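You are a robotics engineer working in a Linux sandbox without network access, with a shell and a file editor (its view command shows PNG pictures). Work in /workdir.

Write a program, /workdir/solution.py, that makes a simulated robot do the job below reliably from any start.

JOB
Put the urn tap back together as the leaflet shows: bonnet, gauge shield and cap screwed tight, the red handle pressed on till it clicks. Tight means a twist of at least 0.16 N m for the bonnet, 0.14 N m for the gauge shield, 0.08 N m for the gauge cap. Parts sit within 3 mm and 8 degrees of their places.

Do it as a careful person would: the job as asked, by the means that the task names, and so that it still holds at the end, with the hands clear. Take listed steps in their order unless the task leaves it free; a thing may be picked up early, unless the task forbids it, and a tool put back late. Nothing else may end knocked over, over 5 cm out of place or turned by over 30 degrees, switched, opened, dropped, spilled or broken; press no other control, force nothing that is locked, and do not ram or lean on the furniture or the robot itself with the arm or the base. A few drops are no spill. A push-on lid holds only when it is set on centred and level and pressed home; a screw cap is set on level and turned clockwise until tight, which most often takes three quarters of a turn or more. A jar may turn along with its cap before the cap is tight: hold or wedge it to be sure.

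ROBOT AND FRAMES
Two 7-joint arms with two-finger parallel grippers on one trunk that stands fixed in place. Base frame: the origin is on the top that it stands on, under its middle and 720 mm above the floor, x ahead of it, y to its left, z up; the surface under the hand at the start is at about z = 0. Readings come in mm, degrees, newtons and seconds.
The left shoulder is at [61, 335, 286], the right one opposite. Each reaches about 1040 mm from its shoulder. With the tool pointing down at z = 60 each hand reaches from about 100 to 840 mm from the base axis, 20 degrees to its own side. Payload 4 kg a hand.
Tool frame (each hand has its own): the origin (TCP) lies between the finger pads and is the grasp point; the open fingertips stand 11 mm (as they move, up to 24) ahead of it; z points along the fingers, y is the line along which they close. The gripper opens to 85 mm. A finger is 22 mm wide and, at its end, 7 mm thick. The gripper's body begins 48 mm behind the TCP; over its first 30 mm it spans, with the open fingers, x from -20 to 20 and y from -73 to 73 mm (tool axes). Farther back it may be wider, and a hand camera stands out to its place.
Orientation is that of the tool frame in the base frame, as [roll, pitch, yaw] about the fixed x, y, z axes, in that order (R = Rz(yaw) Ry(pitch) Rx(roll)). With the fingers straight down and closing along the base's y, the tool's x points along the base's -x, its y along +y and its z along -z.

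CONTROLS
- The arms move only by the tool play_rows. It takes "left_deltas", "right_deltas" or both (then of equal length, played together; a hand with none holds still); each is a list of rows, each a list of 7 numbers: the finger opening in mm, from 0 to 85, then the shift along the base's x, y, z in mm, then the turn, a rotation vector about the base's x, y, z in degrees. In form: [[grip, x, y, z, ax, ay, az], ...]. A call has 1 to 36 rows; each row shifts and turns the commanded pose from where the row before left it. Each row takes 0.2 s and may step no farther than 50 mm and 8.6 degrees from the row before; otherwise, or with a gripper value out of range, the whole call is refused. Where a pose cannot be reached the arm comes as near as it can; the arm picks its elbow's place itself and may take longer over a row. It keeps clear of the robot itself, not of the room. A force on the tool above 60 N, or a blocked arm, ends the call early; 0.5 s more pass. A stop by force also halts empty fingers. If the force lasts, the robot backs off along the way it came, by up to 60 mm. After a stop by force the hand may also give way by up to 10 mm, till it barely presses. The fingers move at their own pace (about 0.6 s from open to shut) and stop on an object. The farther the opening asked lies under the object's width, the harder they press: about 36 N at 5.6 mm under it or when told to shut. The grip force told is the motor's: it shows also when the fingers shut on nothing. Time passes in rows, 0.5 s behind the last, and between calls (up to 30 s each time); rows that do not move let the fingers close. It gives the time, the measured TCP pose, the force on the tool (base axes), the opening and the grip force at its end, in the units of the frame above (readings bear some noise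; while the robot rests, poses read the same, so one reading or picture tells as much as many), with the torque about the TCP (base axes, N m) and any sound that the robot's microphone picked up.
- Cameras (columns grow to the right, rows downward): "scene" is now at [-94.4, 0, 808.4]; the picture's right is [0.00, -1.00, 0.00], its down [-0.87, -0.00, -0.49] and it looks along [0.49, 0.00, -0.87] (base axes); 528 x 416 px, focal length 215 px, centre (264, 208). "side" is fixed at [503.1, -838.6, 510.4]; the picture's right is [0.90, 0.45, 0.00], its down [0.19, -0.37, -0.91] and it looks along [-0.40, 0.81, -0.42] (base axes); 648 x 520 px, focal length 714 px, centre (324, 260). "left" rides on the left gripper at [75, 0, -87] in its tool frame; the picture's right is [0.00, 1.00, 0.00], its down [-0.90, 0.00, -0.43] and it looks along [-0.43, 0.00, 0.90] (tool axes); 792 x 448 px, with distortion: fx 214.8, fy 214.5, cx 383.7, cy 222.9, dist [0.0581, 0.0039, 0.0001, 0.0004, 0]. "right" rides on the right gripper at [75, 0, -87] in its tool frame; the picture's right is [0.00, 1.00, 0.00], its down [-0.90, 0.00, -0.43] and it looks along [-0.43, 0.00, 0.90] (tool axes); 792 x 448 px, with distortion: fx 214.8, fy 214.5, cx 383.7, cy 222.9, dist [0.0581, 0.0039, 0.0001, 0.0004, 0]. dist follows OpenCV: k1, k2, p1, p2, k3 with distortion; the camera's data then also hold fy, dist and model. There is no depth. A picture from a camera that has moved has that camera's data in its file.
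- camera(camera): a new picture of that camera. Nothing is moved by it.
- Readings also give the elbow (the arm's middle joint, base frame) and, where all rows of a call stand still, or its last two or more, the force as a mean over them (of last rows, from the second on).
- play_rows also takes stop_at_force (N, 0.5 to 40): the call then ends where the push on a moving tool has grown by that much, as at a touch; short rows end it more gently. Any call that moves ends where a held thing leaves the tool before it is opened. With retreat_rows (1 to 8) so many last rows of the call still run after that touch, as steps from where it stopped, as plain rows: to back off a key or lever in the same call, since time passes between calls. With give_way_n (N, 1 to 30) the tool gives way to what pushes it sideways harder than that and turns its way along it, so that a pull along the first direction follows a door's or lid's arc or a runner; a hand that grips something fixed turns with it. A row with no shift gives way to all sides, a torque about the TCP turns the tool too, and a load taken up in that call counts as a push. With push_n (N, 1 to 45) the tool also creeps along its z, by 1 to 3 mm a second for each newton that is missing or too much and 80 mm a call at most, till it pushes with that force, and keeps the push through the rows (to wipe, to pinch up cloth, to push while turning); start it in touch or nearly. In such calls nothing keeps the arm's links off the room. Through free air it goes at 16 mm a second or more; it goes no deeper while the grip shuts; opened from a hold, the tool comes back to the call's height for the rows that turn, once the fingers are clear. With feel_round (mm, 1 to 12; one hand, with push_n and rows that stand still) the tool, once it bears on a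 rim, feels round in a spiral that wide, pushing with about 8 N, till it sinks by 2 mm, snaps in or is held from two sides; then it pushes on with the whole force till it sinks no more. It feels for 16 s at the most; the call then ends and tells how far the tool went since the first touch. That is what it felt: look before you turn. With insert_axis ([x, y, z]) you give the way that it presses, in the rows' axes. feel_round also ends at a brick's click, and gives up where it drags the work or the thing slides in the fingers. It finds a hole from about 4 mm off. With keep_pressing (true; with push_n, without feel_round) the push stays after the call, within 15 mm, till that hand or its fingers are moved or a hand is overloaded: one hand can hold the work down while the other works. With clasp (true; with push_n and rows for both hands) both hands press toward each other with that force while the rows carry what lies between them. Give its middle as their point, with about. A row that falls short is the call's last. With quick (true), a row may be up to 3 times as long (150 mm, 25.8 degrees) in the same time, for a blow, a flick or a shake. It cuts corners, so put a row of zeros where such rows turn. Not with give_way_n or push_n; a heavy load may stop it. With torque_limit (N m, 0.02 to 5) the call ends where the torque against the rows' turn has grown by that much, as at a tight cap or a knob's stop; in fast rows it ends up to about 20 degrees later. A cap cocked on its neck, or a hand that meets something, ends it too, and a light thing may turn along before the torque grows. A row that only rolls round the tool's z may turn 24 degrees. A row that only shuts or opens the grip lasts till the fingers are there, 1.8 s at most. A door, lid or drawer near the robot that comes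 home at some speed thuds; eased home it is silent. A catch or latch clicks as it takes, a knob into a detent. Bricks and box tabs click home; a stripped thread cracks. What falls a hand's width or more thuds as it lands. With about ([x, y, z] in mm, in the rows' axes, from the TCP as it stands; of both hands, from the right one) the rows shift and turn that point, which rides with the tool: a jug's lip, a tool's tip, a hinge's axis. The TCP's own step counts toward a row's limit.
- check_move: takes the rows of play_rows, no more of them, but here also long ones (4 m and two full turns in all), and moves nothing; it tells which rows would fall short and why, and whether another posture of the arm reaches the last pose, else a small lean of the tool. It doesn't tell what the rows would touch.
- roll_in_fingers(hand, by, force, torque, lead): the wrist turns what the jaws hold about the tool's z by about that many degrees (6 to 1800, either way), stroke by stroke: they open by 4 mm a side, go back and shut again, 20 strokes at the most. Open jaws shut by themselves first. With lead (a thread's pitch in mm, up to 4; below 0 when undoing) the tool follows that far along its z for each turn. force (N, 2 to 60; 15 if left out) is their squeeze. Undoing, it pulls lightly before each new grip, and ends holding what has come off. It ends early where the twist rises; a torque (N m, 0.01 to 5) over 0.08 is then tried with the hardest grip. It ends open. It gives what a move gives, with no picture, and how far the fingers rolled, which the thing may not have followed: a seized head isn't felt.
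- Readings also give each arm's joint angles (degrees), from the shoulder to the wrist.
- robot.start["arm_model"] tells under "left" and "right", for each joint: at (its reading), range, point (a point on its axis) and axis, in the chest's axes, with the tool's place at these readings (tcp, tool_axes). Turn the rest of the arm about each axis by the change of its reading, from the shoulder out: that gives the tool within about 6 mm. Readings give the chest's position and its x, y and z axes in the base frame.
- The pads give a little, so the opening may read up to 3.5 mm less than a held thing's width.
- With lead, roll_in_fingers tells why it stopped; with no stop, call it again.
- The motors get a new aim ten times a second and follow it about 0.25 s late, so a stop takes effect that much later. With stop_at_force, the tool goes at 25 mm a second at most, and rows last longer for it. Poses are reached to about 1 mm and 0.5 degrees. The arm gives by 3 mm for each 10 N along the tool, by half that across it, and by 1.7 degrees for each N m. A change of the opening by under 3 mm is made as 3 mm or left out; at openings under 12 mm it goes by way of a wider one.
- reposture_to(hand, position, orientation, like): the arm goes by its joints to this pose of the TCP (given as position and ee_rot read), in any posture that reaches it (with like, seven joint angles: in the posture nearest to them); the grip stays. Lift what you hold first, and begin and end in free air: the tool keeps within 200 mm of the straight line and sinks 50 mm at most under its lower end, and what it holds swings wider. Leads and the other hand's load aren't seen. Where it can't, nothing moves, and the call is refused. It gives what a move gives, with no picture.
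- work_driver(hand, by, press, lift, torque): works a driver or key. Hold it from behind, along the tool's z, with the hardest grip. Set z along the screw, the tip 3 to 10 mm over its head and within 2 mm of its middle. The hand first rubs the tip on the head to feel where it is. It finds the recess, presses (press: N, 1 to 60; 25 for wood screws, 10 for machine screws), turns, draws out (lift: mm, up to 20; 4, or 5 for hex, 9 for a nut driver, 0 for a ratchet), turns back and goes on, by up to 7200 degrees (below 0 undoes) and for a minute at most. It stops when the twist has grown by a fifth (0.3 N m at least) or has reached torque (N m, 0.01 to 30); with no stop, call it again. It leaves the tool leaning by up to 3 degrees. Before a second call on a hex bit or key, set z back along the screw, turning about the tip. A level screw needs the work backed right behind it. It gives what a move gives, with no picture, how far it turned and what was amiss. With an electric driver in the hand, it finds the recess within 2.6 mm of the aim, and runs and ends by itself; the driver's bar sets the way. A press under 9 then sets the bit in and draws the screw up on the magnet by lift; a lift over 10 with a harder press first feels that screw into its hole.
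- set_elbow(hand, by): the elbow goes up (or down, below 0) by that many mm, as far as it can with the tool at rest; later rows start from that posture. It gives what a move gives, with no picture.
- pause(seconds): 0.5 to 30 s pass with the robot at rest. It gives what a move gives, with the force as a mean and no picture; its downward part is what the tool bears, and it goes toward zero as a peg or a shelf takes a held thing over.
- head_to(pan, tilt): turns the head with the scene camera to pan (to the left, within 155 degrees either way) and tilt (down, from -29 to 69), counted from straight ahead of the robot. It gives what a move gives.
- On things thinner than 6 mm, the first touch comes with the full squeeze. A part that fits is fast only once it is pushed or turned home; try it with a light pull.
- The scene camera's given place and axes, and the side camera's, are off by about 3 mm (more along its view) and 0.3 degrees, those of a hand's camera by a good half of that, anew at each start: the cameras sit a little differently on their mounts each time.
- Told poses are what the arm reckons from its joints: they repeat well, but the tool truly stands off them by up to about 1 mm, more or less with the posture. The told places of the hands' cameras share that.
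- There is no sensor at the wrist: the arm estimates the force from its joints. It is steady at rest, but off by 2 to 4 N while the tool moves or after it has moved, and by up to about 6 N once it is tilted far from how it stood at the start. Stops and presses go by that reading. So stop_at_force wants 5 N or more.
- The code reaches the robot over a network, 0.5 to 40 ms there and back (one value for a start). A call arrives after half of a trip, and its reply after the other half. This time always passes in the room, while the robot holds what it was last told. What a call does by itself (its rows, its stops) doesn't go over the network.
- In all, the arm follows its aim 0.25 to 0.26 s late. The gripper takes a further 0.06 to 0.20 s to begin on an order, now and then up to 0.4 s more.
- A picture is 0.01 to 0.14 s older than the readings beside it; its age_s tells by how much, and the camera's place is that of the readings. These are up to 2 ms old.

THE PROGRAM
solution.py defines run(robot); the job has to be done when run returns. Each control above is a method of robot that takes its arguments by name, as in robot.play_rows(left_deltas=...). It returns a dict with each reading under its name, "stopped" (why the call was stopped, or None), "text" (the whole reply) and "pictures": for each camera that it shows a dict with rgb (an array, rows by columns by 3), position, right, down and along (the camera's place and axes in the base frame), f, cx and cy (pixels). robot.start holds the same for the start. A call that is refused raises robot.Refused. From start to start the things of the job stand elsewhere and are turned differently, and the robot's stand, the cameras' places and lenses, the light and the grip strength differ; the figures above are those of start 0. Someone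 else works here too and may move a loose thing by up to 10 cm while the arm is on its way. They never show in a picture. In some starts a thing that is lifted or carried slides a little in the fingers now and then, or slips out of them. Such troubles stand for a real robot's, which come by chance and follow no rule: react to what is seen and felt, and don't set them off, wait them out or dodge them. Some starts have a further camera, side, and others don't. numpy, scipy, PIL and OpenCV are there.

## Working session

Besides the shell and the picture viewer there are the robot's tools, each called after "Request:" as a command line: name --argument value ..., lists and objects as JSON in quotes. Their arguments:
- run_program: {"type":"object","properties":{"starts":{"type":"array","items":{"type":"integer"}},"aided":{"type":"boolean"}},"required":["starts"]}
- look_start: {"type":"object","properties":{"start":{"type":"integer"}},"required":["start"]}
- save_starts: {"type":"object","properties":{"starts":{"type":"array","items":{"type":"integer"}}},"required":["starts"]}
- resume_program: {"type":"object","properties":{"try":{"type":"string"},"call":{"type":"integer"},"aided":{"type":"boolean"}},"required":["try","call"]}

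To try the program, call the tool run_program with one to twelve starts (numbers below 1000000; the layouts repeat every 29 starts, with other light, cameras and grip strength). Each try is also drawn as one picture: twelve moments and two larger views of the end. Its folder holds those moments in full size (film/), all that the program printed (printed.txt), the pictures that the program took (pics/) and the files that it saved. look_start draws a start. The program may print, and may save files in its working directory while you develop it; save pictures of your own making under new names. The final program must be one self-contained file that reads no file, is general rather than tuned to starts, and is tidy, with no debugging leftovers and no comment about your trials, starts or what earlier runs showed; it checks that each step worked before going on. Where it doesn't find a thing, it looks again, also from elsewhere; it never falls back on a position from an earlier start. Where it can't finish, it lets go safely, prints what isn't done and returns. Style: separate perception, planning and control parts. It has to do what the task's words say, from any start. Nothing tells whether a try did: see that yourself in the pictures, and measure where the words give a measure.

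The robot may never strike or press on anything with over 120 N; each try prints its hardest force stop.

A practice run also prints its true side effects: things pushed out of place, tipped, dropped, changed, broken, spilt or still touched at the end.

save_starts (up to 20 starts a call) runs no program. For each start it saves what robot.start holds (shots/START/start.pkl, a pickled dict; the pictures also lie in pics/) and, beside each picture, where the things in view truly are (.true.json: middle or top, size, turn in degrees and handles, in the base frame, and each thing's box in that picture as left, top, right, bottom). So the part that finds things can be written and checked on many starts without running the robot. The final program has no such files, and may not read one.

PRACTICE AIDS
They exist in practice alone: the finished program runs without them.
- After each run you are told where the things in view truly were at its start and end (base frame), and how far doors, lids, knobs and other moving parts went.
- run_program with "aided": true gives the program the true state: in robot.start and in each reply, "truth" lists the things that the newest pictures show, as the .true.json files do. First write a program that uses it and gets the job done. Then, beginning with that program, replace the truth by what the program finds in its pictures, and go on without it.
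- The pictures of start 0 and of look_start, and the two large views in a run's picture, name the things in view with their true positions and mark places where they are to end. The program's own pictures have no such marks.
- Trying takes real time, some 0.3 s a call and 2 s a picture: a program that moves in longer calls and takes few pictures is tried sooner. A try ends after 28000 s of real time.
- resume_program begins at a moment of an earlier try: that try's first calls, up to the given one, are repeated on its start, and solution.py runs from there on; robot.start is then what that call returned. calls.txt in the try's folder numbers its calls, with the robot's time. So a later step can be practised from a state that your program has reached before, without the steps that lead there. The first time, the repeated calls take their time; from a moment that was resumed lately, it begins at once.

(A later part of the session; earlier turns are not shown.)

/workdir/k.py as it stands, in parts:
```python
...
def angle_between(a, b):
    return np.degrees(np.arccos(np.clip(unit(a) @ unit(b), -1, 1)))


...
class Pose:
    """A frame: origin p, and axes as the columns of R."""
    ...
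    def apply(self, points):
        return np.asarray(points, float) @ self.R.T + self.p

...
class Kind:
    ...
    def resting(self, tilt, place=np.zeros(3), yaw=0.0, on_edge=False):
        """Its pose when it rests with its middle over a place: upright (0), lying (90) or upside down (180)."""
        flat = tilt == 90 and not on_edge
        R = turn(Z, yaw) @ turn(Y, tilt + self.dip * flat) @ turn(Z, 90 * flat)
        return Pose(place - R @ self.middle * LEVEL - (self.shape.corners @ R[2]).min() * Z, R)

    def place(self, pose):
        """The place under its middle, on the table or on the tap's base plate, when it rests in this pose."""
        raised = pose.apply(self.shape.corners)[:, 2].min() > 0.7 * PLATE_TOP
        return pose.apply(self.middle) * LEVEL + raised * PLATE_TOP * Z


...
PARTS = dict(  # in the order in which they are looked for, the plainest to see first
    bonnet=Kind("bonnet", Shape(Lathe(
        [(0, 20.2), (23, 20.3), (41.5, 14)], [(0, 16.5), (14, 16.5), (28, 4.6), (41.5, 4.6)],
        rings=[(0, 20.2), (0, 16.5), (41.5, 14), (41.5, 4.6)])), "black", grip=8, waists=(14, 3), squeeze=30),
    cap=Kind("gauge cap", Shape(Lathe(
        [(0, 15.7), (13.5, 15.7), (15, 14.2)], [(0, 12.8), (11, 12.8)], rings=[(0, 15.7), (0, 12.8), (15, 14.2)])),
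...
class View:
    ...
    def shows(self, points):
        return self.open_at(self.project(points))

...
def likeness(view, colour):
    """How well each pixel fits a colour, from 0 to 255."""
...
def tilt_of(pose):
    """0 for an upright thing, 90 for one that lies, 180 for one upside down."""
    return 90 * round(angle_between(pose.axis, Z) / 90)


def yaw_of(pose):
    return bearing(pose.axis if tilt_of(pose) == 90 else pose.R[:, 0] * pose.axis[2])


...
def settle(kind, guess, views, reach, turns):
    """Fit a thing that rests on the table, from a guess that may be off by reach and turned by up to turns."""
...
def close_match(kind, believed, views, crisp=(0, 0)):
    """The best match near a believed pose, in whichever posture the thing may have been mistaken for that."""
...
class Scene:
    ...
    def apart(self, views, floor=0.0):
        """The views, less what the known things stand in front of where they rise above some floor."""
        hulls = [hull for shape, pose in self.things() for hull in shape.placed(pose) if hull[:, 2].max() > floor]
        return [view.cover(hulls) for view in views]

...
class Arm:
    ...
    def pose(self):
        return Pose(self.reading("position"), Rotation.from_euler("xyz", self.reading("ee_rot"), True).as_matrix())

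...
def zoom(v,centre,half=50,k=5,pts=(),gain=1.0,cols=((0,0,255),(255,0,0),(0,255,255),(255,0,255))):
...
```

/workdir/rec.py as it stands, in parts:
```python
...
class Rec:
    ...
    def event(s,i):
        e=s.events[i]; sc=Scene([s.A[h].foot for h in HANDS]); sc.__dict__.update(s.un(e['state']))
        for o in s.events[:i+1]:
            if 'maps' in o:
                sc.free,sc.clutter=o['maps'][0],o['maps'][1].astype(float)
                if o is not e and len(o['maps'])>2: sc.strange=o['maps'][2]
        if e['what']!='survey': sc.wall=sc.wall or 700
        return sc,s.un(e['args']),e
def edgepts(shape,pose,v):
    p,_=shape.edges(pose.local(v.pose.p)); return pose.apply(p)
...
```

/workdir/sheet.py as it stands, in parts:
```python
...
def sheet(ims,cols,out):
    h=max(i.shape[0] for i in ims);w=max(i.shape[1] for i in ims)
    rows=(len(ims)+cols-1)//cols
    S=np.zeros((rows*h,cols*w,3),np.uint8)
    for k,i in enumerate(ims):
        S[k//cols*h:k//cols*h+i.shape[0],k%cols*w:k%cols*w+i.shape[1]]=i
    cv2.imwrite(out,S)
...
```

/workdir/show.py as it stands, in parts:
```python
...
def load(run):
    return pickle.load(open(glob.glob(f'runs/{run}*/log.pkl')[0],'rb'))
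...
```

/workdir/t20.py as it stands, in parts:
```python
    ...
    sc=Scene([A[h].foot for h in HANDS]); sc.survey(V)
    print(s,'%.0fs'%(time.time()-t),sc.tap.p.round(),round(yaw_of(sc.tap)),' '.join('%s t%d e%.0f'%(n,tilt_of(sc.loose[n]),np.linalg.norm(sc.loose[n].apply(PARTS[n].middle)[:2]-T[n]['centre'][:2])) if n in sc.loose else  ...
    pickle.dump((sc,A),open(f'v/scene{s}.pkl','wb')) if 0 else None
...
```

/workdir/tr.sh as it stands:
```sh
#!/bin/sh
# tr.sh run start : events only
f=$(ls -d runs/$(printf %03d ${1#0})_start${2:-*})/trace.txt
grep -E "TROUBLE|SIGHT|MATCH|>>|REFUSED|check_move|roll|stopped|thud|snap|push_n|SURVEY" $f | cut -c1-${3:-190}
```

```bash
cd /workdir && cat src/d_view.py src/e_fit.py src/f_colour.py; sh tr.sh 57 60 200 | grep -v check_move | sed -n '/=== bonnet/,$p' | head -50
```

```text
# ======================================================================================
# Perception
# ======================================================================================


class View:
    """A picture with the pinhole camera that took it."""

    def __init__(self, picture, pose=None):
        self.rgb = np.asarray(picture["rgb"], np.uint8)
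        self.pose = pose or self.told_pose(picture)
        self.focal = np.array([picture["f"], picture.get("fy", picture["f"])], float)
        self.centre = np.array([picture["cx"], picture["cy"]], float) - 0.5
        self.dist = np.array(picture.get("dist", np.zeros(5)), float)
        self.cache = {}
        self.covered = np.zeros(self.rgb.shape[:2], np.uint8)

    @staticmethod
    def told_pose(picture):
        axes = np.column_stack([picture["right"], picture["down"], picture["along"]])
        return Pose(np.array(picture["position"], float), Rotation.from_matrix(axes).as_matrix())

    def project(self, points):
        """Pixels of points; those behind the camera or far off its axis land outside the picture."""
        c = self.pose.local(points)
        x, y = np.moveaxis(np.clip(c[..., :2] / np.maximum(c[..., 2:], 1e-3), -4, 4), -1, 0)
        k1, k2, p1, p2, k3 = self.dist
        r2 = x * x + y * y
        grow = 1 + r2 * (k1 + r2 * (k2 + r2 * k3))
        bent = np.stack([x * grow + 2 * p1 * x * y + p2 * (r2 + 2 * x * x),
                         y * grow + 2 * p2 * x * y + p1 * (r2 + 2 * y * y)], -1)
        return np.where(c[..., 2:] > 1, bent * self.focal + self.centre, -1e3)

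    def rays(self, pixels):
        matrix = np.array([[self.focal[0], 0, self.centre[0]], [0, self.focal[1], self.centre[1]], [0, 0, 1]])
        flat = cv2.undistortPointsIter(np.asarray(pixels, float).reshape(-1, 1, 2), matrix, self.dist, None, None,
                                       (cv2.TERM_CRITERIA_COUNT, 30, 0))[:, 0]
        return unit(np.column_stack([flat, np.ones(len(flat))]) @ self.pose.R.T)

    def on_level(self, pixels, z):
        """Where the rays of pixels meet the level z."""
        rays = self.rays(pixels)
        return self.pose.p + rays * (z - self.pose.p[2]) / np.minimum(rays[:, 2:], -1e-3)

    def sees(self, pixels, border=3):
        return ((pixels > border) & (pixels < np.array(self.rgb.shape[1::-1]) - 1 - border)).all(-1)

    def draw(self, mask, hulls):
        """Fill the outlines of convex pieces into a mask."""
        for hull in hulls:
            pixels = self.project(hull)
            pixels = pixels[pixels[:, 0] > -999]
            if len(pixels) > 2:
                cv2.fillConvexPoly(mask, cv2.convexHull(np.round(pixels * 8).astype(np.int32)), 1, shift=3)
        return mask

    def cover(self, hulls):
        """The same view, less what these convex pieces stand in front of."""
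        view = copy(self)
        view.covered = self.covered | cv2.dilate(self.draw(np.zeros_like(self.covered), hulls), np.ones((5, 5)))
        return view

    def seen_from(self, frame):
        """The same view, with the camera's pose given in another frame."""
        view = copy(self)
        view.pose = frame.inverse() @ self.pose
        return view

    def open_at(self, pixels):
        """Whether pixels are in the picture and not covered."""
        inside = self.sees(pixels)
        column, row = np.moveaxis(np.round(pixels * inside[..., None]).astype(int), -1, 0)
        return inside & (self.covered[row, column] == 0)

    def shows(self, points):
        return self.open_at(self.project(points))

    def normals(self, points, tangents):
        """Pixels of edge points, and the edges' normals in the picture."""
        pixels = self.project(points)
        along = unit(self.project(points + 0.2 * tangents) - pixels)
        return pixels, along[:, ::-1] * [1, -1]

    def steepness(self, pixels, normals):
        """How fast the colour changes across edges at pixels (any shape that ends in points by 2)."""
        if "slopes" not in self.cache:
            smooth = cv2.GaussianBlur(self.rgb.astype(np.float32), (0, 0), 0.6)
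            self.cache["slopes"] = [np.int16(4 * cv2.Scharr(smooth, cv2.CV_32F, *order)) for order in ((1, 0), (0, 1))]
        grid = pixels.reshape(-1, len(normals), 2).astype(np.float32)
        dx, dy = (cv2.remap(slope, grid, None, cv2.INTER_CUBIC) / 128 for slope in self.cache["slopes"])
        across = np.linalg.norm(dx * normals[:, :1] + dy * normals[:, 1:], axis=-1)
        along = np.linalg.norm(dx * normals[:, 1:] - dy * normals[:, :1], axis=-1)
        return np.maximum(across - 0.5 * along, 0).reshape(pixels.shape[:-1])

    def nearest_edges(self, pixels, normals, reach):
        """How far along its normal the picture's edge lies from each pixel, and how clear it is (0 to 1)."""
        steps = np.arange(-reach - 0.25, reach + 0.3, 0.25)
        steep = self.steepness(pixels + steps[:, None, None] * normals, normals)
        before, here, after = steep[:-2], steep[1:-1], steep[2:]
        peaks = np.where((here >= before) & (here > after), here, 0)
        best = (np.sqrt(peaks) * np.exp(-0.5 * (steps[1:-1, None] / reach) ** 2)).argmax(0), np.arange(len(pixels))
        bend = np.maximum(2 * here[best] - before[best] - after[best], 1e-6)
        offsets = steps[1:-1][best[0]] + 0.125 * np.clip((after[best] - before[best]) / bend, -1, 1)
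        return offsets, np.clip((peaks[best] - 3) / 12, 0, 1)


@dataclass
class Match:
    """A fitted pose, and how well the pictures bear it out."""
    pose: Pose
    score: float = 0.0  # the share of the shape's edges that are seen
    edges: int = 0  # how many edge points were looked for
    colour: float = 0.0  # the share of its silhouette that has its colour
    footprint: float = 0.0  # how well its patch on the table's map stands out

    @property
    def evidence(self):
        return self.edges * (self.score - 0.35)

    @property
    def convincing(self):
        """Edges and colour bear it out, or the edges do so well that the colour may be lost in glare."""
        return self.score > (0.27 if self.colour > 0.25 else 0.7 if self.colour > 0.05 else 0.8)


def fit(shape, guess, views, spread, pivot=np.zeros(3), axes=np.eye(3), reaches=(4, 3, 2, 1.5, 1.2, 1.2)):
    """Move a shape until its edges lie on those in the pictures.

    spread tells how far the guess may be off: three shifts along axes, and three turns about them at the shape's pivot.
    """
    centre, state = guess.apply(pivot), np.zeros(6)
    spread = np.maximum(np.array(spread, float), 1e-3)
    pose, score = guess, 0.0
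    for reach in reaches:
        slopes, offsets, clarity = [], [], []
        for view in views:
            points, tangents = shape.edges(pose.local(view.pose.p))
            wanted = view.shows(pose.apply(points))
            if wanted.sum() < 6:
                continue
            points = pose.apply(points[wanted])
            pixels, normals = view.normals(points, tangents[wanted] @ pose.R.T)
            offset, clear = view.nearest_edges(pixels, normals, reach)
            push = np.column_stack([((view.project(points + 0.1 * a) - pixels) * normals).sum(1) / 0.1 for a in axes.T])
            lever = np.radians((points - pose.apply(pivot)) @ axes)
            slopes.append(np.hstack([push, np.cross(lever, push)]))
            offsets.append(offset)
            clarity.append(clear)
        if not slopes:
            return Match(guess)
        slopes, offsets, clarity = np.vstack(slopes), np.concatenate(offsets), np.concatenate(clarity)
        step, noise = np.zeros(6), 0.25 ** 2 * max(len(offsets) / 25, 1)
        for _ in range(4):
            weights = clarity / (1 + ((offsets - slopes @ step) / max(reach / 3, 0.4)) ** 2) ** 2 / noise
            step = np.linalg.solve(slopes.T @ (slopes * weights[:, None]) + np.diag(spread ** -2),
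                                   slopes.T @ (weights * offsets) - state / spread ** 2)
        state += step
        spin = Rotation.from_rotvec(np.radians(axes @ state[3:])).as_matrix()
        pose = guess.turned(spin, centre).shifted(axes @ state[:3])
        score = np.mean((abs(offsets - slopes @ step) < 0.7) * np.minimum(2 * clarity, 1))
    return Match(pose, score, len(offsets))


def shift_search(shape, guesses, views, shifts):
    """The guess, with one of the shifts added, whose edges lie best on those in the pictures."""
    best, found = -1.0, guesses[0]
    for guess in guesses:
        total, count = np.zeros((2, len(shifts)))
        for view in views:
            points, tangents = (a[::len(a) // 140 + 1] for a in shape.edges(guess.local(view.pose.p)))
            if len(points) < 6:
                continue
            _, normals = view.normals(guess.apply(points), tangents @ guess.R.T)
            pixels = view.project(guess.apply(points) + shifts[:, None])
            shown = view.open_at(pixels)
            total += (np.sqrt(np.minimum(view.steepness(pixels, normals), 16)) * shown).sum(1)
            count += shown.sum(1)
        merit = total / (count + 0.15 * count.max() + 1)
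        if merit.max() > best:
            best, found = merit.max(), guess.shifted(shifts[merit.argmax()])
    return found


def level_shifts(reach, step):
    steps = np.arange(-int(reach / step), int(reach / step) + 1) * step
    shifts = np.array([[x, y, 0] for x in steps for y in steps])
    return shifts[np.linalg.norm(shifts, axis=1) <= reach]


def camera_mount(picture, tool):
    """Where a hand's camera sits on its tool, from the outline of the open fingers in its picture."""
    view = View(picture, tool.inverse() @ View.told_pose(picture))
    edges = joined(line_samples(a * side, b * side, np.linalg.norm(b - a) / 8.5)
                   for a, b in FINGER_EDGES for side in ([1, 1, 1], [1, -1, 1]))
    outline = SimpleNamespace(edges=lambda eye: edges)
    shifts = np.mgrid[-5:6, -5:6, -5:6].reshape(3, -1).T
    _, normals = view.normals(*edges)
    sharp = np.minimum(view.steepness(view.project(edges[0] + shifts[:, None]), normals), 20).mean(1)
    match = fit(outline, at(*shifts[sharp.argmax()]), [view], [3, 3, 3, 0.15, 0.15, 0.15], pivot=view.pose.p,
                reaches=(3, 2, 1.5, 1.5))
    return match.pose.inverse() @ view.pose


def ramp(values, low, high):
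    return np.clip((values - low) / (high - low), 0, 1)


def tints(view):
    """Red and blue over green, and lightness, of each pixel: logarithms, counted from those of the green mat."""
    logs = np.log(cv2.GaussianBlur(view.rgb.astype(np.float32), (0, 0), 0.7) + 8)
    tint = np.dstack([logs[..., 0] - logs[..., 1], logs[..., 2] - logs[..., 1], logs[..., 1]])
    sample = tint[::3, ::3].reshape(-1, 3)
    green = -sample[:, :2].mean(1)
    sample = sample[(green > 0.08) & (green < 0.3) & (abs(sample[:, 0] - sample[:, 1]) < 0.35) & (sample[:, 2] > 4.3)]
    if len(sample) < 50:
        return tint - np.float32([-0.12, -0.18, 4.95])
    counts, *bins = np.histogram2d(sample[:, 0], sample[:, 1], 40, [[-0.5, 0.3]] * 2)
    peak = np.unravel_index(ndimage.gaussian_filter(counts, 1).argmax(), counts.shape)
    near = np.hypot(*(sample[:, :2] - [bins[0][peak[0]], bins[1][peak[1]]]).T) < 0.08
    return tint - np.median(sample[near], 0)


def likeness(view, colour):
    """How well each pixel fits a colour, from 0 to 255."""
    if "tints" not in view.cache:
        view.cache["tints"] = np.float16(tints(view))
    if colour not in view.cache:
        red, blue, light = np.moveaxis(np.float32(view.cache["tints"]), -1, 0)
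        strength, hue = np.hypot(red, blue), np.degrees(np.arctan2(blue, red))
        grey = ramp(np.hypot(red - 0.17, blue - 0.08), 0.22, 0.12) * ramp(strength, 0.06, 0.13)
        if colour in HUES:
            middle, spread, least = HUES[colour]
            like = ramp(abs(wrap(hue - middle)), 1.4 * spread, spread) * ramp(strength, 0.6 * least, least)
        elif colour == "mat":
            like = (strength < 0.09) & (light > -0.7)
        elif colour == "bare":
            wood = (np.hypot(red - 0.36, blue + 0.1) < 0.14) & (abs(light) < 0.6)
            like = np.maximum(likeness(view, "mat") > 0, cv2.morphologyEx(np.uint8(wood), cv2.MORPH_OPEN, np.ones((9, 9))))
        else:
            like = dict(black=grey * ramp(light, -0.25, -0.55), white=grey * ramp(light, -0.05, 0.15),
                        metal=np.maximum(grey * ramp(light, -1.0, -0.5), ramp(light, 0.25, 0.45) * (strength < 0.35)),
                        glass=ramp(light - cv2.medianBlur(np.uint8(np.clip(light * 100 + 128, 0, 255)), 41) / 100 + 1.28,
                                   0.02, 0.08) * (strength < 0.2))[colour]
        view.cache[colour] = np.uint8(255 * np.float32(like))
    return view.cache[colour]


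HUES = dict(blue=(140, 14, 0.35), green=(220, 20, 0.35), red=(4, 13, 0.55), orange=(-40, 14, 0.5),
            yellow=(-70, 11, 0.45), navy=(100, 25, 0.25), rust=(-20, 22, 0.5))  # hue, its spread, least strength


def sampled(view, colour, points):
    """Likeness to a colour (0 to 1) where points appear, and whether they do."""
    pixels = view.project(points).astype(np.float32)
    flat = pixels.reshape(-1, pixels.shape[-2], 2)
    shown = cv2.remap(1 - view.covered, flat, None, cv2.INTER_NEAREST).reshape(pixels.shape[:-1]) > 0
    return cv2.remap(likeness(view, colour), flat, None, cv2.INTER_LINEAR).reshape(shown.shape) / 255 * shown, shown


CELL = 2.5
GROUND = np.moveaxis(np.mgrid[-130:650:CELL, -620:720:CELL, 0:1], 0, -1)[:, :, 0]


def cell_of(points):
    """Row and column in a map of the table."""
    cells = np.round((np.asarray(points)[..., :2] - GROUND[0, 0, :2]) / CELL).astype(int)
    return tuple(np.moveaxis(np.clip(cells, 0, np.array(GROUND.shape[:2]) - 1), -1, 0))


def colour_map(views, colour, level):
    """A map of the table: how much the views agree that there is this colour at this height."""
    total, weights = 0.0, 1e-9
    for view in views:
        like, shown = sampled(view, colour, GROUND + level * Z)
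        weight = shown * (300 / np.linalg.norm(GROUND - view.pose.p, axis=-1)) ** 4
        total, weights = total + like * weight, weights + weight
    return np.float32(total / weights)


def bare_map(views, level):
    """A map of the table: 1 where some view sees bare table through this height, 0 where none does, a half where unseen."""
    bare, shown = np.any([np.array(sampled(view, "bare", GROUND + level * Z)) > 0.5 for view in views], axis=0)
    return np.float32(np.where(shown, bare, 0.5))


def far_edge(views):
    """How far ahead the mat ends, which is where the wall stands."""
    beyond = GROUND + 400 * X
    mat = np.any([ndimage.binary_opening(sampled(view, "mat", beyond)[0] > 0.5, np.ones((9, 9))) for view in views], axis=0)
    return beyond[mat.sum(1) > 40, 0, 0].max(initial=GROUND[-1, 0, 0] - 50)
249  343.7 >> assemble =================== bonnet
253  349.7 >> take right cost 3.1 lean 0
254  349.7 E31 SIGHT 0.3s bonnet [ 97.2 -36.   20.5] tilt 0 yaw 0
256  351.9 E32 SIGHT 2.0s bonnet none
256  351.9 >> survey 
292  402.7 E33 SURVEY 10.6s wall 702.5 tap (array([230.6, -13. ,  -0.2]), np.float64(-90.8)) block [186.7 180.4   0. ]
296  424.9 >> take right cost 3.1 lean 0
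297  424.9 E34 SIGHT 0.3s bonnet [ 96.8 -36.1  20.4] tilt 0 yaw 0
299  427.1 E35 SIGHT 2.0s bonnet [-72.4 -69.1  20. ] tilt 90 yaw -24
309  461.1 >> take left cost 12.6 lean 42
310  461.1 E36 SIGHT 1.1s bonnet none
310  461.1 >> survey 
347  514.0 E37 SURVEY 10.9s wall 702.5 tap (array([230.6, -13. ,  -0.2]), np.float64(-90.8)) block [186.7 180.4  -0.4]
351  536.5 >> take right cost 3.1 lean 0
352  536.5 E38 SIGHT 0.3s bonnet [ 96.9 -35.7  20.5] tilt 0 yaw 0
354  538.7 E39 SIGHT 2.1s bonnet none
354  538.7 >> survey 
390  589.1 E40 SURVEY 11.1s wall 702.5 tap (array([230.6, -13. ,  -0.2]), np.float64(-90.8)) block [186.4 180.3  -0.4]
394  612.0 >> take right cost 3.1 lean 0
395  612.0 E41 SIGHT 0.3s bonnet [ 97.1 -36.1  20.6] tilt 0 yaw 0
397  614.2 E42 SIGHT 2.1s bonnet none
397  614.2 >> survey 
433  666.2 E43 SURVEY 10.9s wall 702.5 tap (array([230.6, -13. ,  -0.2]), np.float64(-90.8)) block [186.5 180.1  -0.4]
437  689.0 >> take right cost 3.1 lean 0
438  689.0 E44 SIGHT 0.3s bonnet [ 96.8 -36.2  20.7] tilt 0 yaw 0
440  691.2 E45 SIGHT 2.0s bonnet none
440  691.2 >> survey 
476  741.4 E46 SURVEY 10.7s wall 702.5 tap (array([230.6, -13. ,  -0.2]), np.float64(-90.8)) block [186.5 180.5  -0.4]
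480  764.0 >> take right cost 3.1 lean 0
481  764.0 E47 SIGHT 0.2s bonnet [ 97.  -36.   20.4] tilt 0 yaw 0
483  766.2 E48 SIGHT 2.0s bonnet none
483  766.2 !! TROUBLE in assemble it could not be got into a good grip
483  766.2 >> recover 
485  770.0 >> assemble =================== bonnet
485  770.0 >> survey 
521  816.9 E49 SURVEY 10.5s wall 702.5 tap (array([230.6, -13. ,  -0.2]), np.float64(-90.8)) block [186.5 180.6  -0.2]
525  839.3 >> take right cost 3.0 lean 0
526  839.3 E50 SIGHT 0.2s bonnet [ 97.  -36.1  20.6] tilt 0 yaw 0
528  841.4 E51 SIGHT 1.9s bonnet [-71.1 -68.8  20. ] tilt 90 yaw -24
538  880.2 >> take left cost 11.5 lean 42
539  880.2 E52 SIGHT 1.1s bonnet none
539  880.2 >> survey 
577  933.0 E53 SURVEY 10.5s wall 702.5 tap (array([230.6, -13. ,  -0.2]), np.float64(-90.8)) block [187.1 179.8   0.1]
581  955.5 >> take right cost 3.0 lean 0
582  955.5 E54 SIGHT 0.2s bonnet [ 97.1 -35.9  20.6] tilt 0 yaw 0
584  957.6 E55 SIGHT 1.9s bonnet [-72.8 -69.6  20. ] tilt 90 yaw -24
594  992.8 >> take left cost 12.4 lean 42
595  992.8 E56 SIGHT 1.1s bonnet none
595  992.8 >> survey 
632 1046.9 E57 SURVEY 11.8s wall 702.5 tap (array([230.6, -13. ,  -0.2]), np.float64(-90.8)) block [186.5 180.   -0.3]
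```

```bash
cd /workdir && cat > t120.py <<'E'
from rec import *
R=Rec(57,60)
sc,args,e=R.event(32)
name,views=args
k=PARTS[name]; b=sc.loose.pop(name)
vs=sc.apart(views)
ims=[]
for v in vs:
    m=close_match(k,b,[v])
    print(m.pose.apply(k.middle),tilt_of(m.pose),m.score,m.colour,m.edges, v.shows(b.apply(k.shape.corners)).mean())
    ims.append(zoom(v,b.apply(k.middle),100,3,[edgepts(k.shape,b,v)]))
    w=copy(v); w.rgb=np.dstack([likeness(v,k.colour),v.covered*255,v.covered*0])
    ims.append(zoom(w,b.apply(k.middle),100,3))
sheet(ims,2,'v/a.png')
E
python t120.py
```

```text
[ 97.15 -35.95  20.46] 0 1.03 0.4262256224670116 97 1.0
[ 88.06 -36.37  19.99] 90 0.07228986862448984 0.5505292382439702 242 0.5138888888888888
```

View /workdir/v/a.png

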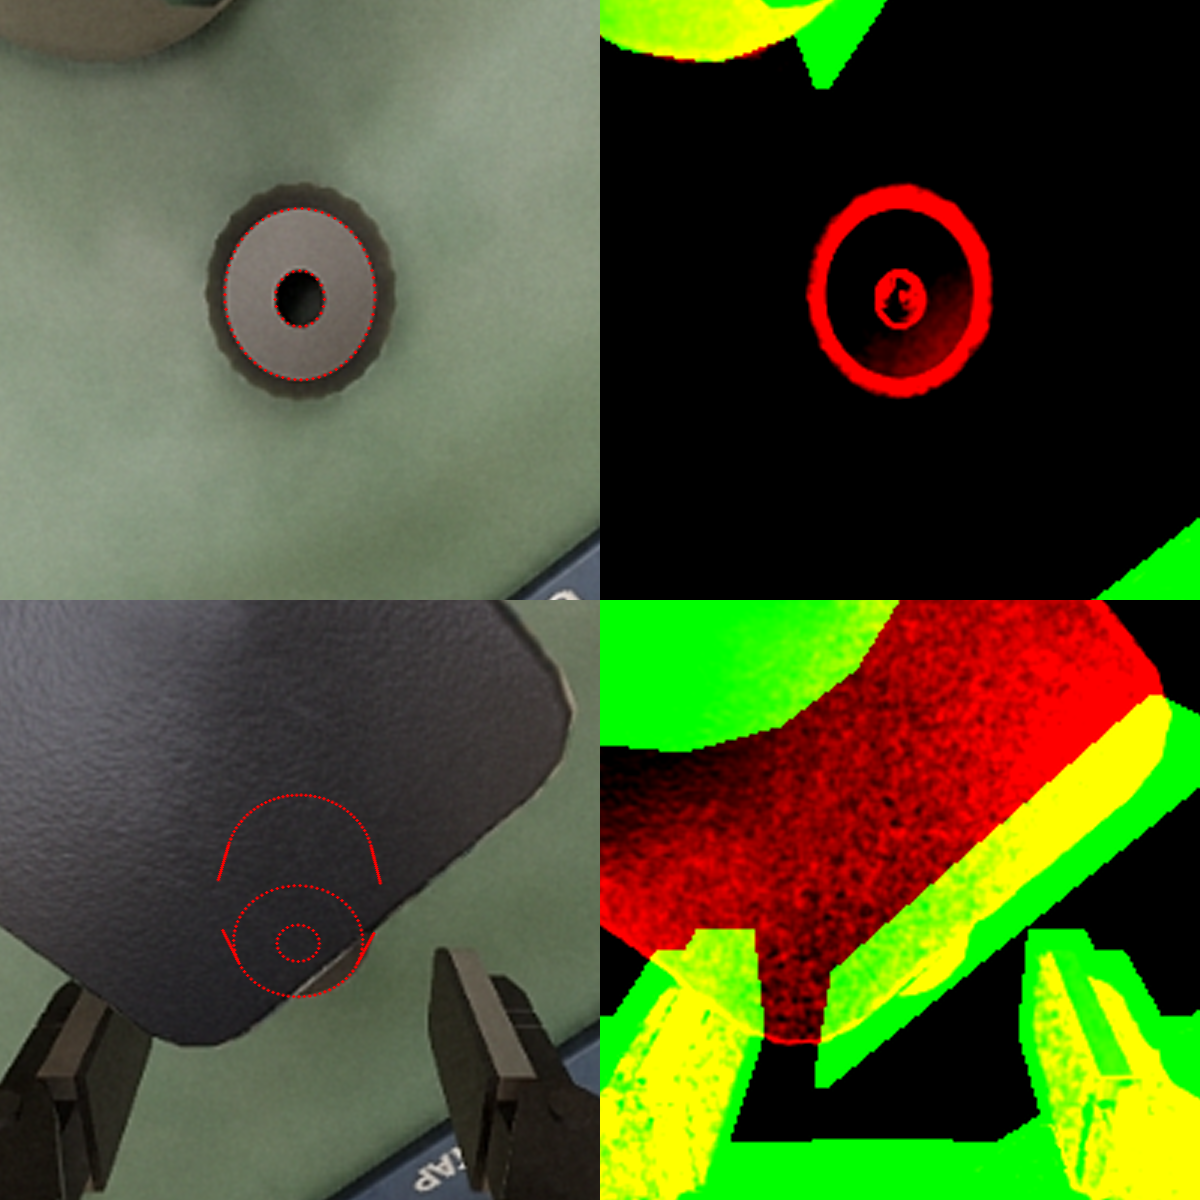

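```bash
cd /workdir && sh tr.sh 57 54 200 | grep -v check_move | sed -n '/=== spring/,/=== bonnet/p' | head -40; sh tr.sh 57 57 200 | grep -v check_move | sed -n '/=== spring/,/=== bonnet/p' | head -40; cat > t121.py <<'E'
from rec import *
ims=[]
for st,evs in ((54,range(15,24)),(57,range(19,27))):
  R=Rec(57,st)
  for i in evs:
    sc,args,e=R.event(i)
    if e['what']!='sight': continue
    name,views=args
    k=PARTS[name]; b=sc.loose.pop(name)
    v=sc.apart(views)[-1]
    out=[]
    for tilt in (0,90):
        g=k.resting(tilt,k.place(b),yaw_of(b))
        m=settle(k,g,[v],10,90); M=settle(k,g,sc.apart(views),10,90); out.append(m)
        print(st,i,len(views),tilt,'%.2f %.2f %d | %.2f %.2f'%(m.score,m.colour,m.edges,M.score,M.colour),m.pose.apply(k.middle), 'dist %.0f'%np.linalg.norm(v.pose.p-b.p),'elev %.0f'%angle_between(v.pose.p-b.p,Z))
    ims.append(zoom(v,b.apply(k.middle),25,6))
sheet(ims,5,'v/a.png')
E
python t121.py
```

```text
141  186.2 >> assemble =================== spring
146  196.2 >> take left cost 5.2 lean 19
147  196.2 E15 SIGHT 0.2s spring [ 87.9 -63.1   7.1] tilt 90 yaw -40
150  200.2 >> take left cost 5.5 lean 40
151  200.2 E16 SIGHT 0.4s spring [ 86.2 -62.8   7.3] tilt 90 yaw -41
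153  202.3 E17 SIGHT 0.6s spring [ 81.6 -59.7   7.2] tilt 90 yaw -131
157  213.5 >> take left cost 6.9 lean 50
158  213.5 E18 SIGHT 0.3s spring [ 86.2 -64.1   7.1] tilt 90 yaw -127
160  216.1 >> take left cost 6.7 lean 50
161  216.1 E19 SIGHT 0.4s spring [ 91.2 -59.5   6.9] tilt 90 yaw 141
165  227.4 >> take left cost 6.9 lean 40
166  227.4 E20 SIGHT 0.2s spring [ 82.4 -61.    7.1] tilt 90 yaw -41
168  230.2 >> take left cost 5.5 lean 40
169  230.2 E21 SIGHT 0.4s spring [ 83.9 -61.8   7. ] tilt 90 yaw -24
172  234.4 >> take left cost 10.3 lean 20
173  234.4 E22 SIGHT 0.5s spring [ 84.7 -62.5   7.5] tilt 90 yaw -25
175  236.7 E23 SIGHT 0.5s spring [ 84.3 -62.8   7.3] tilt 90 yaw -24
181  245.7 >> set_down 
182  245.7 E24 SIGHT_LOAD 0.1s spring slid True 0.35 0.66 held [ 0.4  0.1 25. ] ax [ 53.9  -0.  -19.3] | [ 98.3 -69.5  52.3] tilt 90 yaw -24
187  250.0 E25 SIGHT_LOAD 0.1s spring slid False 0.45 0.39 held [ 0.4  0.1 25. ] ax [ 53.9  -0.  -19.3] | [ 170.2 -200.4   42.3] tilt 90 yaw -54
191  255.6 !! TROUBLE in assemble it could not be got into a good grip
191  255.6 >> recover 
193  257.4 >> assemble =================== spring
193  257.4 >> survey 
229  307.7 E26 SURVEY 11.0s wall 702.5 tap (array([229.5, -11. ,   0.4]), np.float64(-90.8)) block [235.7  96.8   0.2]
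234  333.1 >> take left cost 1.1 lean 0
235  333.1 E27 SIGHT 0.1s spring [ 172.2 -202.8    8.2] tilt 0 yaw -0
237  335.1 E28 SIGHT 0.4s spring [ 172.3 -202.8    8. ] tilt 0 yaw -0
247  350.1 >> lower 
248  350.1 E29 SIGHT_LOAD 0.1s spring slid False 0.62 0.41 held [-0.3  0.  28.6] ax [  0.4  -0.  -57.3] | [193.9  54.  154.4] tilt 0 yaw 14
250  352.1 E30 SIGHT_LOAD 0.1s spring slid False 0.66 0.39 held [-0.3  0.  28.6] ax [  0.4  -0.  -57.3] | [229.7 -11.  154.5] tilt 0 yaw 14
250  352.1 E31 SIGHT_TARGET 0.2s meets [228.  -10.5 118.1] rests [228.  -10.5  85.1] tap [229.6 -11.1   0.1]
275  374.6 E32 SIGHT_LOAD 0.1s spring slid False 0.64 0.81 held [-0.3  0.  28.6] ax [  0.4  -0.  -57.3] | [227.7 -10.1  92.8] tilt 0 yaw 14
277  377.1 >> inspect 
283  381.2 MATCH score 0.60 col 0.37 off [-1.3  0.2  2.6] | [228.2 -10.7  93.7] tilt 2 yaw -91
283  381.2 E33 SIGHT_FITTED 0.2s spring True | [229.6 -11.1  91.1] tilt 0 yaw -91
283  381.2 >> assemble =================== bonnet
145  200.6 >> assemble =================== spring
153  227.1 >> take left cost 5.2 lean 19
154  227.1 E19 SIGHT 0.2s spring [102.1 -25.8   8. ] tilt 0 yaw -0
156  229.0 E20 SIGHT 0.4s spring [102.7 -28.9   7.1] tilt 90 yaw -53
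160  235.3 >> take left cost 5.9 lean 40
161  235.3 E21 SIGHT 0.5s spring [102.2 -25.9   8.1] tilt 0 yaw -53
164  241.2 >> take left cost 5.2 lean 19
165  241.2 E22 SIGHT 0.5s spring [104.  -26.9   6.7] tilt 90 yaw -139
169  248.4 >> take left cost 14.1 lean 31
170  248.4 E23 SIGHT 0.6s spring [101.2 -25.3   6.9] tilt 90 yaw 132
175  260.0 >> take left cost 5.6 lean 40
176  260.0 E24 SIGHT 0.6s spring [102.9 -25.8   8.2] tilt 0 yaw -48
179  266.1 >> take left cost 5.2 lean 19
180  266.1 E25 SIGHT 0.5s spring [103.  -26.    7.1] tilt 90 yaw -136
183  272.6 >> take left cost 12.4 lean 30
184  272.6 E26 SIGHT 0.5s spring [100.2 -24.7   7.1] tilt 90 yaw -45
184  272.6 !! TROUBLE in assemble it could not be got into a good grip
184  272.6 >> recover 
185  274.0 >> assemble =================== spring
185  274.0 >> survey 
222  324.9 E27 SURVEY 12.1s wall 702.5 tap (array([230. ,  58.6,   0.2]), np.float64(-90.7)) block [285.8 217.7   0.6]
226  352.6 >> take left cost 5.2 lean 19
227  352.6 E28 SIGHT 0.2s spring [103.4 -25.9   8. ] tilt 0 yaw 0
229  354.5 E29 SIGHT 0.5s spring [103.3 -26.    8. ] tilt 0 yaw 0
235  364.0 >> set_down 
236  364.0 E30 SIGHT_LOAD 0.1s spring slid False 0.49 0.48 held [ 8.   0.  27.5] ax [-18.4   0.  -54.3] | [116.2 -32.8  55.1] tilt 0 yaw -0
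241  369.4 E31 SIGHT_LOAD 0.1s spring slid False 0.54 0.58 held [ 8.   0.  27.5] ax [-18.4   0.  -54.3] | [ 140.2 -139.6   42.9] tilt 0 yaw -0
248  378.6 >> take left cost 0.5 lean 0
249  378.6 E32 SIGHT 0.1s spring [ 140.6 -139.3    8.2] tilt 0 yaw -0
251  380.7 E33 SIGHT 0.4s spring [ 140.6 -139.3    8. ] tilt 0 yaw -0
261  396.3 >> lower 
262  396.3 E34 SIGHT_LOAD 0.1s spring slid False 0.68 0.66 held [-0.1  0.  28.3] ax [  0.1   0.  -57.3] | [193.6 124.2 154.1] tilt 0 yaw 14
264  398.4 E35 SIGHT_LOAD 0.1s spring slid False 0.60 0.60 held [-0.1  0.  28.3] ax [  0.1   0.  -57.3] | [230.4  59.2 154.1] tilt 0 yaw 14
264  398.4 E36 SIGHT_TARGET 0.2s meets [229.4  60.8 118. ] rests [229.4  60.8  85. ] tap [229.6  60.6  -0. ]
275  409.3 E37 SIGHT_LOAD 0.1s spring slid False 0.63 0.78 held [-0.1  0.  28.3] ax [  0.1   0.  -57.3] | [229.4  60.6  92.9] tilt 0 yaw 14
277  411.9 >> inspect 
283  416.1 MATCH score 0.58 col 0.26 off [-1.  1.  2.] | [228.9  61.5  93. ] tilt 1 yaw -91
283  416.1 E38 SIGHT_FITTED 0.1s spring True | [229.7  60.6  91. ] tilt 0 yaw -91
283  416.1 >> assemble =================== bonnet
54 15 1 0 0.56 0.74 108 | 0.56 0.74 [ 86.59 -63.72   8.07] dist 229 elev 36
54 15 1 90 0.45 0.68 108 | 0.45 0.68 [ 87.95 -63.08   7.08] dist 229 elev 36
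54 16 2 0 0.56 0.77 109 | 0.56 0.75 [ 86.38 -63.44   7.96] dist 237 elev 59
54 16 2 90 0.52 0.74 113 | 0.38 0.70 [ 81.64 -61.06   7.11] dist 237 elev 59
54 17 3 0 0.50 0.77 109 | 0.55 0.75 [ 85.69 -63.45   7.95] dist 186 elev 65
54 17 3 90 0.51 0.68 114 | 0.39 0.72 [ 86.92 -65.73   7.01] dist 186 elev 65
54 18 4 0 0.59 0.89 109 | 0.51 0.79 [ 90.53 -59.28   7.87] dist 238 elev 69
54 18 4 90 0.62 0.90 117 | 0.49 0.77 [ 86.17 -64.07   7.07] dist 238 elev 69
54 19 2 0 0.54 0.84 109 | 0.54 0.87 [ 89.15 -60.75   7.86] dist 239 elev 69
54 19 2 90 0.65 0.86 109 | 0.71 0.85 [ 90.62 -59.98   7.  ] dist 239 elev 69
54 20 3 0 0.48 0.60 110 | 0.49 0.83 [ 89.6  -67.35   7.98] dist 237 elev 60
54 20 3 90 0.46 0.76 114 | 0.56 0.73 [ 82.35 -61.02   7.09] dist 237 elev 60
54 21 2 0 0.59 0.70 109 | 0.54 0.70 [ 84.87 -63.54   8.12] dist 237 elev 60
54 21 2 90 0.57 0.73 113 | 0.43 0.71 [ 82.68 -60.44   7.07] dist 237 elev 60
54 22 3 0 0.55 0.72 108 | 0.50 0.72 [ 86.63 -64.4    8.09] dist 228 elev 39
54 22 3 90 0.32 0.42 64 | 0.43 0.70 [ 92.38 -67.03   7.02] dist 228 elev 39
54 23 4 0 0.61 0.80 108 | 0.56 0.75 [ 86.64 -64.1    8.01] dist 177 elev 45
54 23 4 90 0.55 0.78 108 | 0.45 0.72 [ 84.79 -63.3    7.13] dist 177 elev 45
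57 19 1 0 0.58 0.61 108 | 0.58 0.61 [102.13 -25.8    8.02] dist 223 elev 36
57 19 1 90 0.46 0.55 109 | 0.46 0.55 [100.94 -25.82   6.98] dist 223 elev 36
57 20 2 0 0.59 0.64 108 | 0.55 0.59 [104.23 -27.73   7.92] dist 172 elev 42
57 20 2 90 0.59 0.59 108 | 0.52 0.50 [102.6  -27.95   7.02] dist 172 elev 42
57 21 3 0 0.66 0.81 109 | 0.59 0.70 [101.34 -24.86   7.9 ] dist 232 elev 60
57 21 3 90 0.57 0.71 64 | 0.48 0.57 [100.79 -22.62   7.08] dist 232 elev 60
57 22 4 0 0.59 0.62 108 | 0.57 0.58 [100.8  -24.42   7.96] dist 224 elev 36
57 22 4 90 0.61 0.56 108 | 0.56 0.57 [103.55 -25.83   7.06] dist 224 elev 36
57 23 5 0 0.85 0.69 119 | 0.56 0.58 [103.02 -25.77   8.19] dist 226 elev 13
57 23 5 90 0.61 0.52 109 | 0.55 0.63 [105.08 -28.99   7.11] dist 226 elev 13
57 24 6 0 0.58 0.81 109 | 0.69 0.66 [101.02 -24.85   7.97] dist 231 elev 60
57 24 6 90 0.61 0.71 113 | 0.56 0.63 [105.06 -28.78   7.09] dist 231 elev 60
57 25 7 0 0.58 0.70 108 | 0.58 0.58 [101.82 -25.99   7.95] dist 224 elev 36
57 25 7 90 0.47 0.58 108 | 0.48 0.58 [103.92 -28.43   7.05] dist 224 elev 36
57 26 8 0 0.78 0.81 119 | 0.59 0.58 [103.15 -26.11   8.15] dist 225 elev 12
57 26 8 90 0.52 0.73 109 | 0.55 0.63 [100.09 -25.73   7.1 ] dist 225 elev 12
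```

View /workdir/v/a.png

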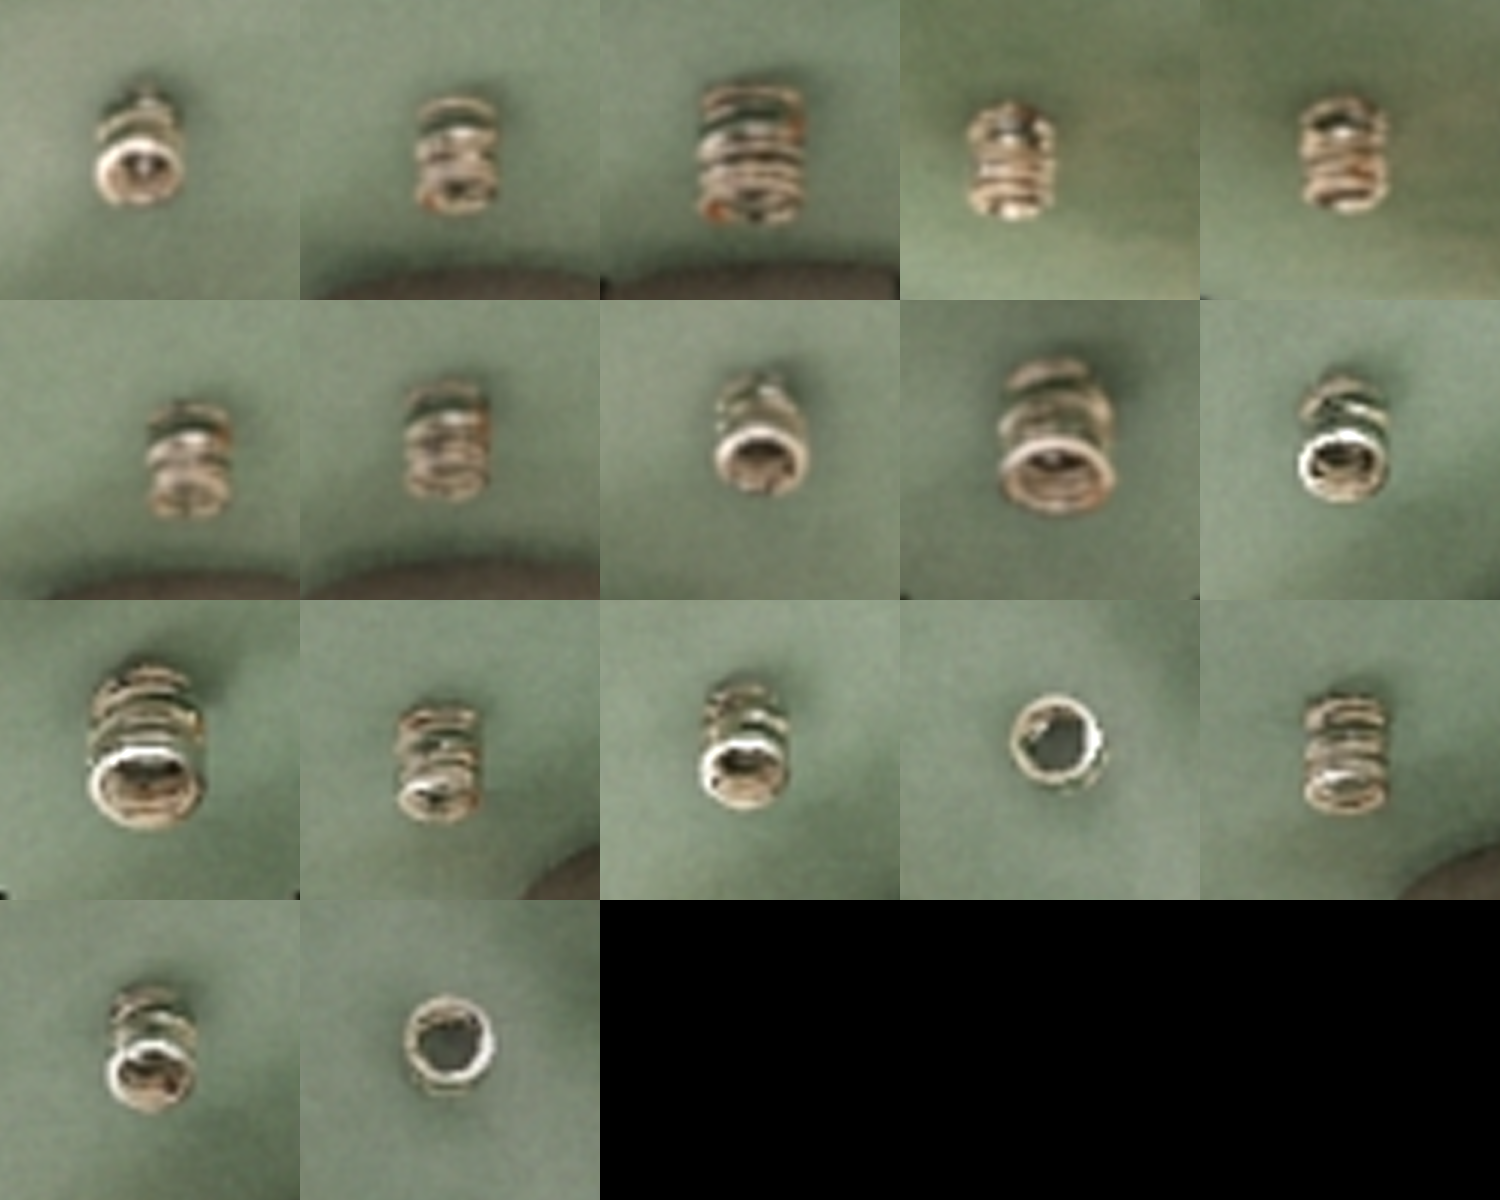

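```bash
cd /workdir && grep -l springcases *.py; python - <<'E'
import pickle
c=pickle.load(open('springcases.pkl','rb')) if 0 else None
E
cat > t122.py <<'E'
from rec import *
import os
cases=[]
for d in sorted(glob.glob('runs/*_start*')):
    if not os.path.exists(d+'/rec.pkl'): continue
    run,st=d.split('/')[1].split('_start')
    try: R=Rec(run,st)
    except Exception as ex: print(d,'ERR',ex); continue
    seen=set()
    for i,e in enumerate(R.events):
        if e['what']!='sight' or e['args'][0]!='spring': continue
        try: sc,args,e=R.event(i)
        except Exception as ex: print(d,i,'ERR',ex); continue
        name,views=args[:2]
        if not isinstance(views,list): views=[views]
        if name not in sc.loose: continue
        k=PARTS[name]; b=sc.loose.pop(name)
        vs=sc.apart(views)
        for v in vs: v.cache={}
        t=e['truth'].get(k.label)
        cases.append(dict(id=f'{run}_{st}_{i}',b=(b.p,b.R),views=vs,truth=t))
pickle.dump(cases,open('springall.pkl','wb'))
print(len(cases))
E
time python t122.py | tail
```

```text
t103.py
t104.py
t105.py
205
real	0m9.:00s
user	0m5.427s
sys	0m3.139s
```

```bash
cd /workdir && cat > t123.py <<'E'
from rec import *
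cases=pickle.load(open('springall.pkl','rb')); k=PARTS['spring']
ims=[];idx=[]
for j,c in enumerate(cases):
    b=Pose(*c['b']); v=c['views'][-1]
    elev=angle_between(v.pose.p-b.p,Z)
    s=[settle(k,k.resting(t,k.place(b),yaw_of(b)),[v],10,90) for t in (0,90)]
    c['s']=[m.score for m in s]; c['elev']=elev
    v.cache={}
    if s[0].score>0.66 and s[0].score>s[1].score+0.1: continue
    im=zoom(v,s[0].pose.apply(k.middle),22,3.4)
    cv2.putText(im,'%d e%.0f'%(j,elev),(2,12),0,0.45,(0,0,0),1); cv2.putText(im,'%.2f %.2f'%tuple(c['s']),(2,142),0,0.45,(0,0,0),1)
    ims.append(im); idx.append(j)
print(len(ims),[(j,cases[j]['id']) for j in idx])
sheet(ims,11,'v/a.png')
E
time python t123.py
```

```text
83 [(13, '034_24_20'), (21, '048_6_46'), (27, '049_12_19'), (30, '049_14_17'), (32, '049_14_20'), (34, '049_19_20'), (36, '049_2_20'), (41, '049_28_15'), (42, '049_28_16'), (43, '049_28_17'), (45, '049_28_19'), (58, '050_8_42'), (59, '050_8_43'), (60, '050_8_58'), (61, '050_8_59'), (62, '050_8_74'), (63, '050_8_75'), (64, '050_8_76'), (65, '050_8_77'), (66, '050_8_78'), (67, '050_8_79'), (68, '050_8_82'), (69, '050_8_83'), (70, '050_8_84'), (71, '050_8_85'), (72, '050_8_86'), (73, '050_8_87'), (74, '050_8_88'), (75, '050_8_89'), (76, '050_8_90'), (77, '050_8_91'), (78, '050_8_92'), (79, '050_8_93'), (82, '050_9_7'), (83, '050_9_8'), (84, '050_9_9'), (88, '050_9_59'), (89, '050_9_60'), (90, '050_9_61'), (91, '050_9_62'), (92, '050_9_63'), (93, '050_9_64'), (94, '050_9_65'), (95, '050_9_66'), (96, '050_9_67'), (100, '051_14_16'), (102, '051_19_16'), (114, '051_46_16'), (116, '051_47_21'), (119, '051_52_15'), (122, '051_53_20'), (123, '051_53_22'), (124, '051_53_23'), (130, '055_1_33'), (131, '055_12_5'), (132, '055_12_6'), (135, '055_14_5'), (139, '055_2_4'), (144, '056_1_29'),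 (145, '056_1_30'), (150, '056_12_26'), (151, '056_12_27'), (155, '056_14_29'), (157, '056_14_32'), (159, '056_2_4'), (161, '056_2_29'), (162, '057_54_15'), (163, '057_54_16'), (164, '057_54_17'), (165, '057_54_18'), (166, '057_54_19'), (167, '057_54_20'), (168, '057_54_21'), (169, '057_54_22'), (170, '057_54_23'), (175, '057_57_19'), (176, '057_57_20'), (177, '057_57_21'), (178, '057_57_22'), (180, '057_57_24'), (181, '057_57_25'), (186, '057_57_33'), (202, '057_64_16')]
real	0m35.065s
user	0m31.872s
sys	0m2.255s
```

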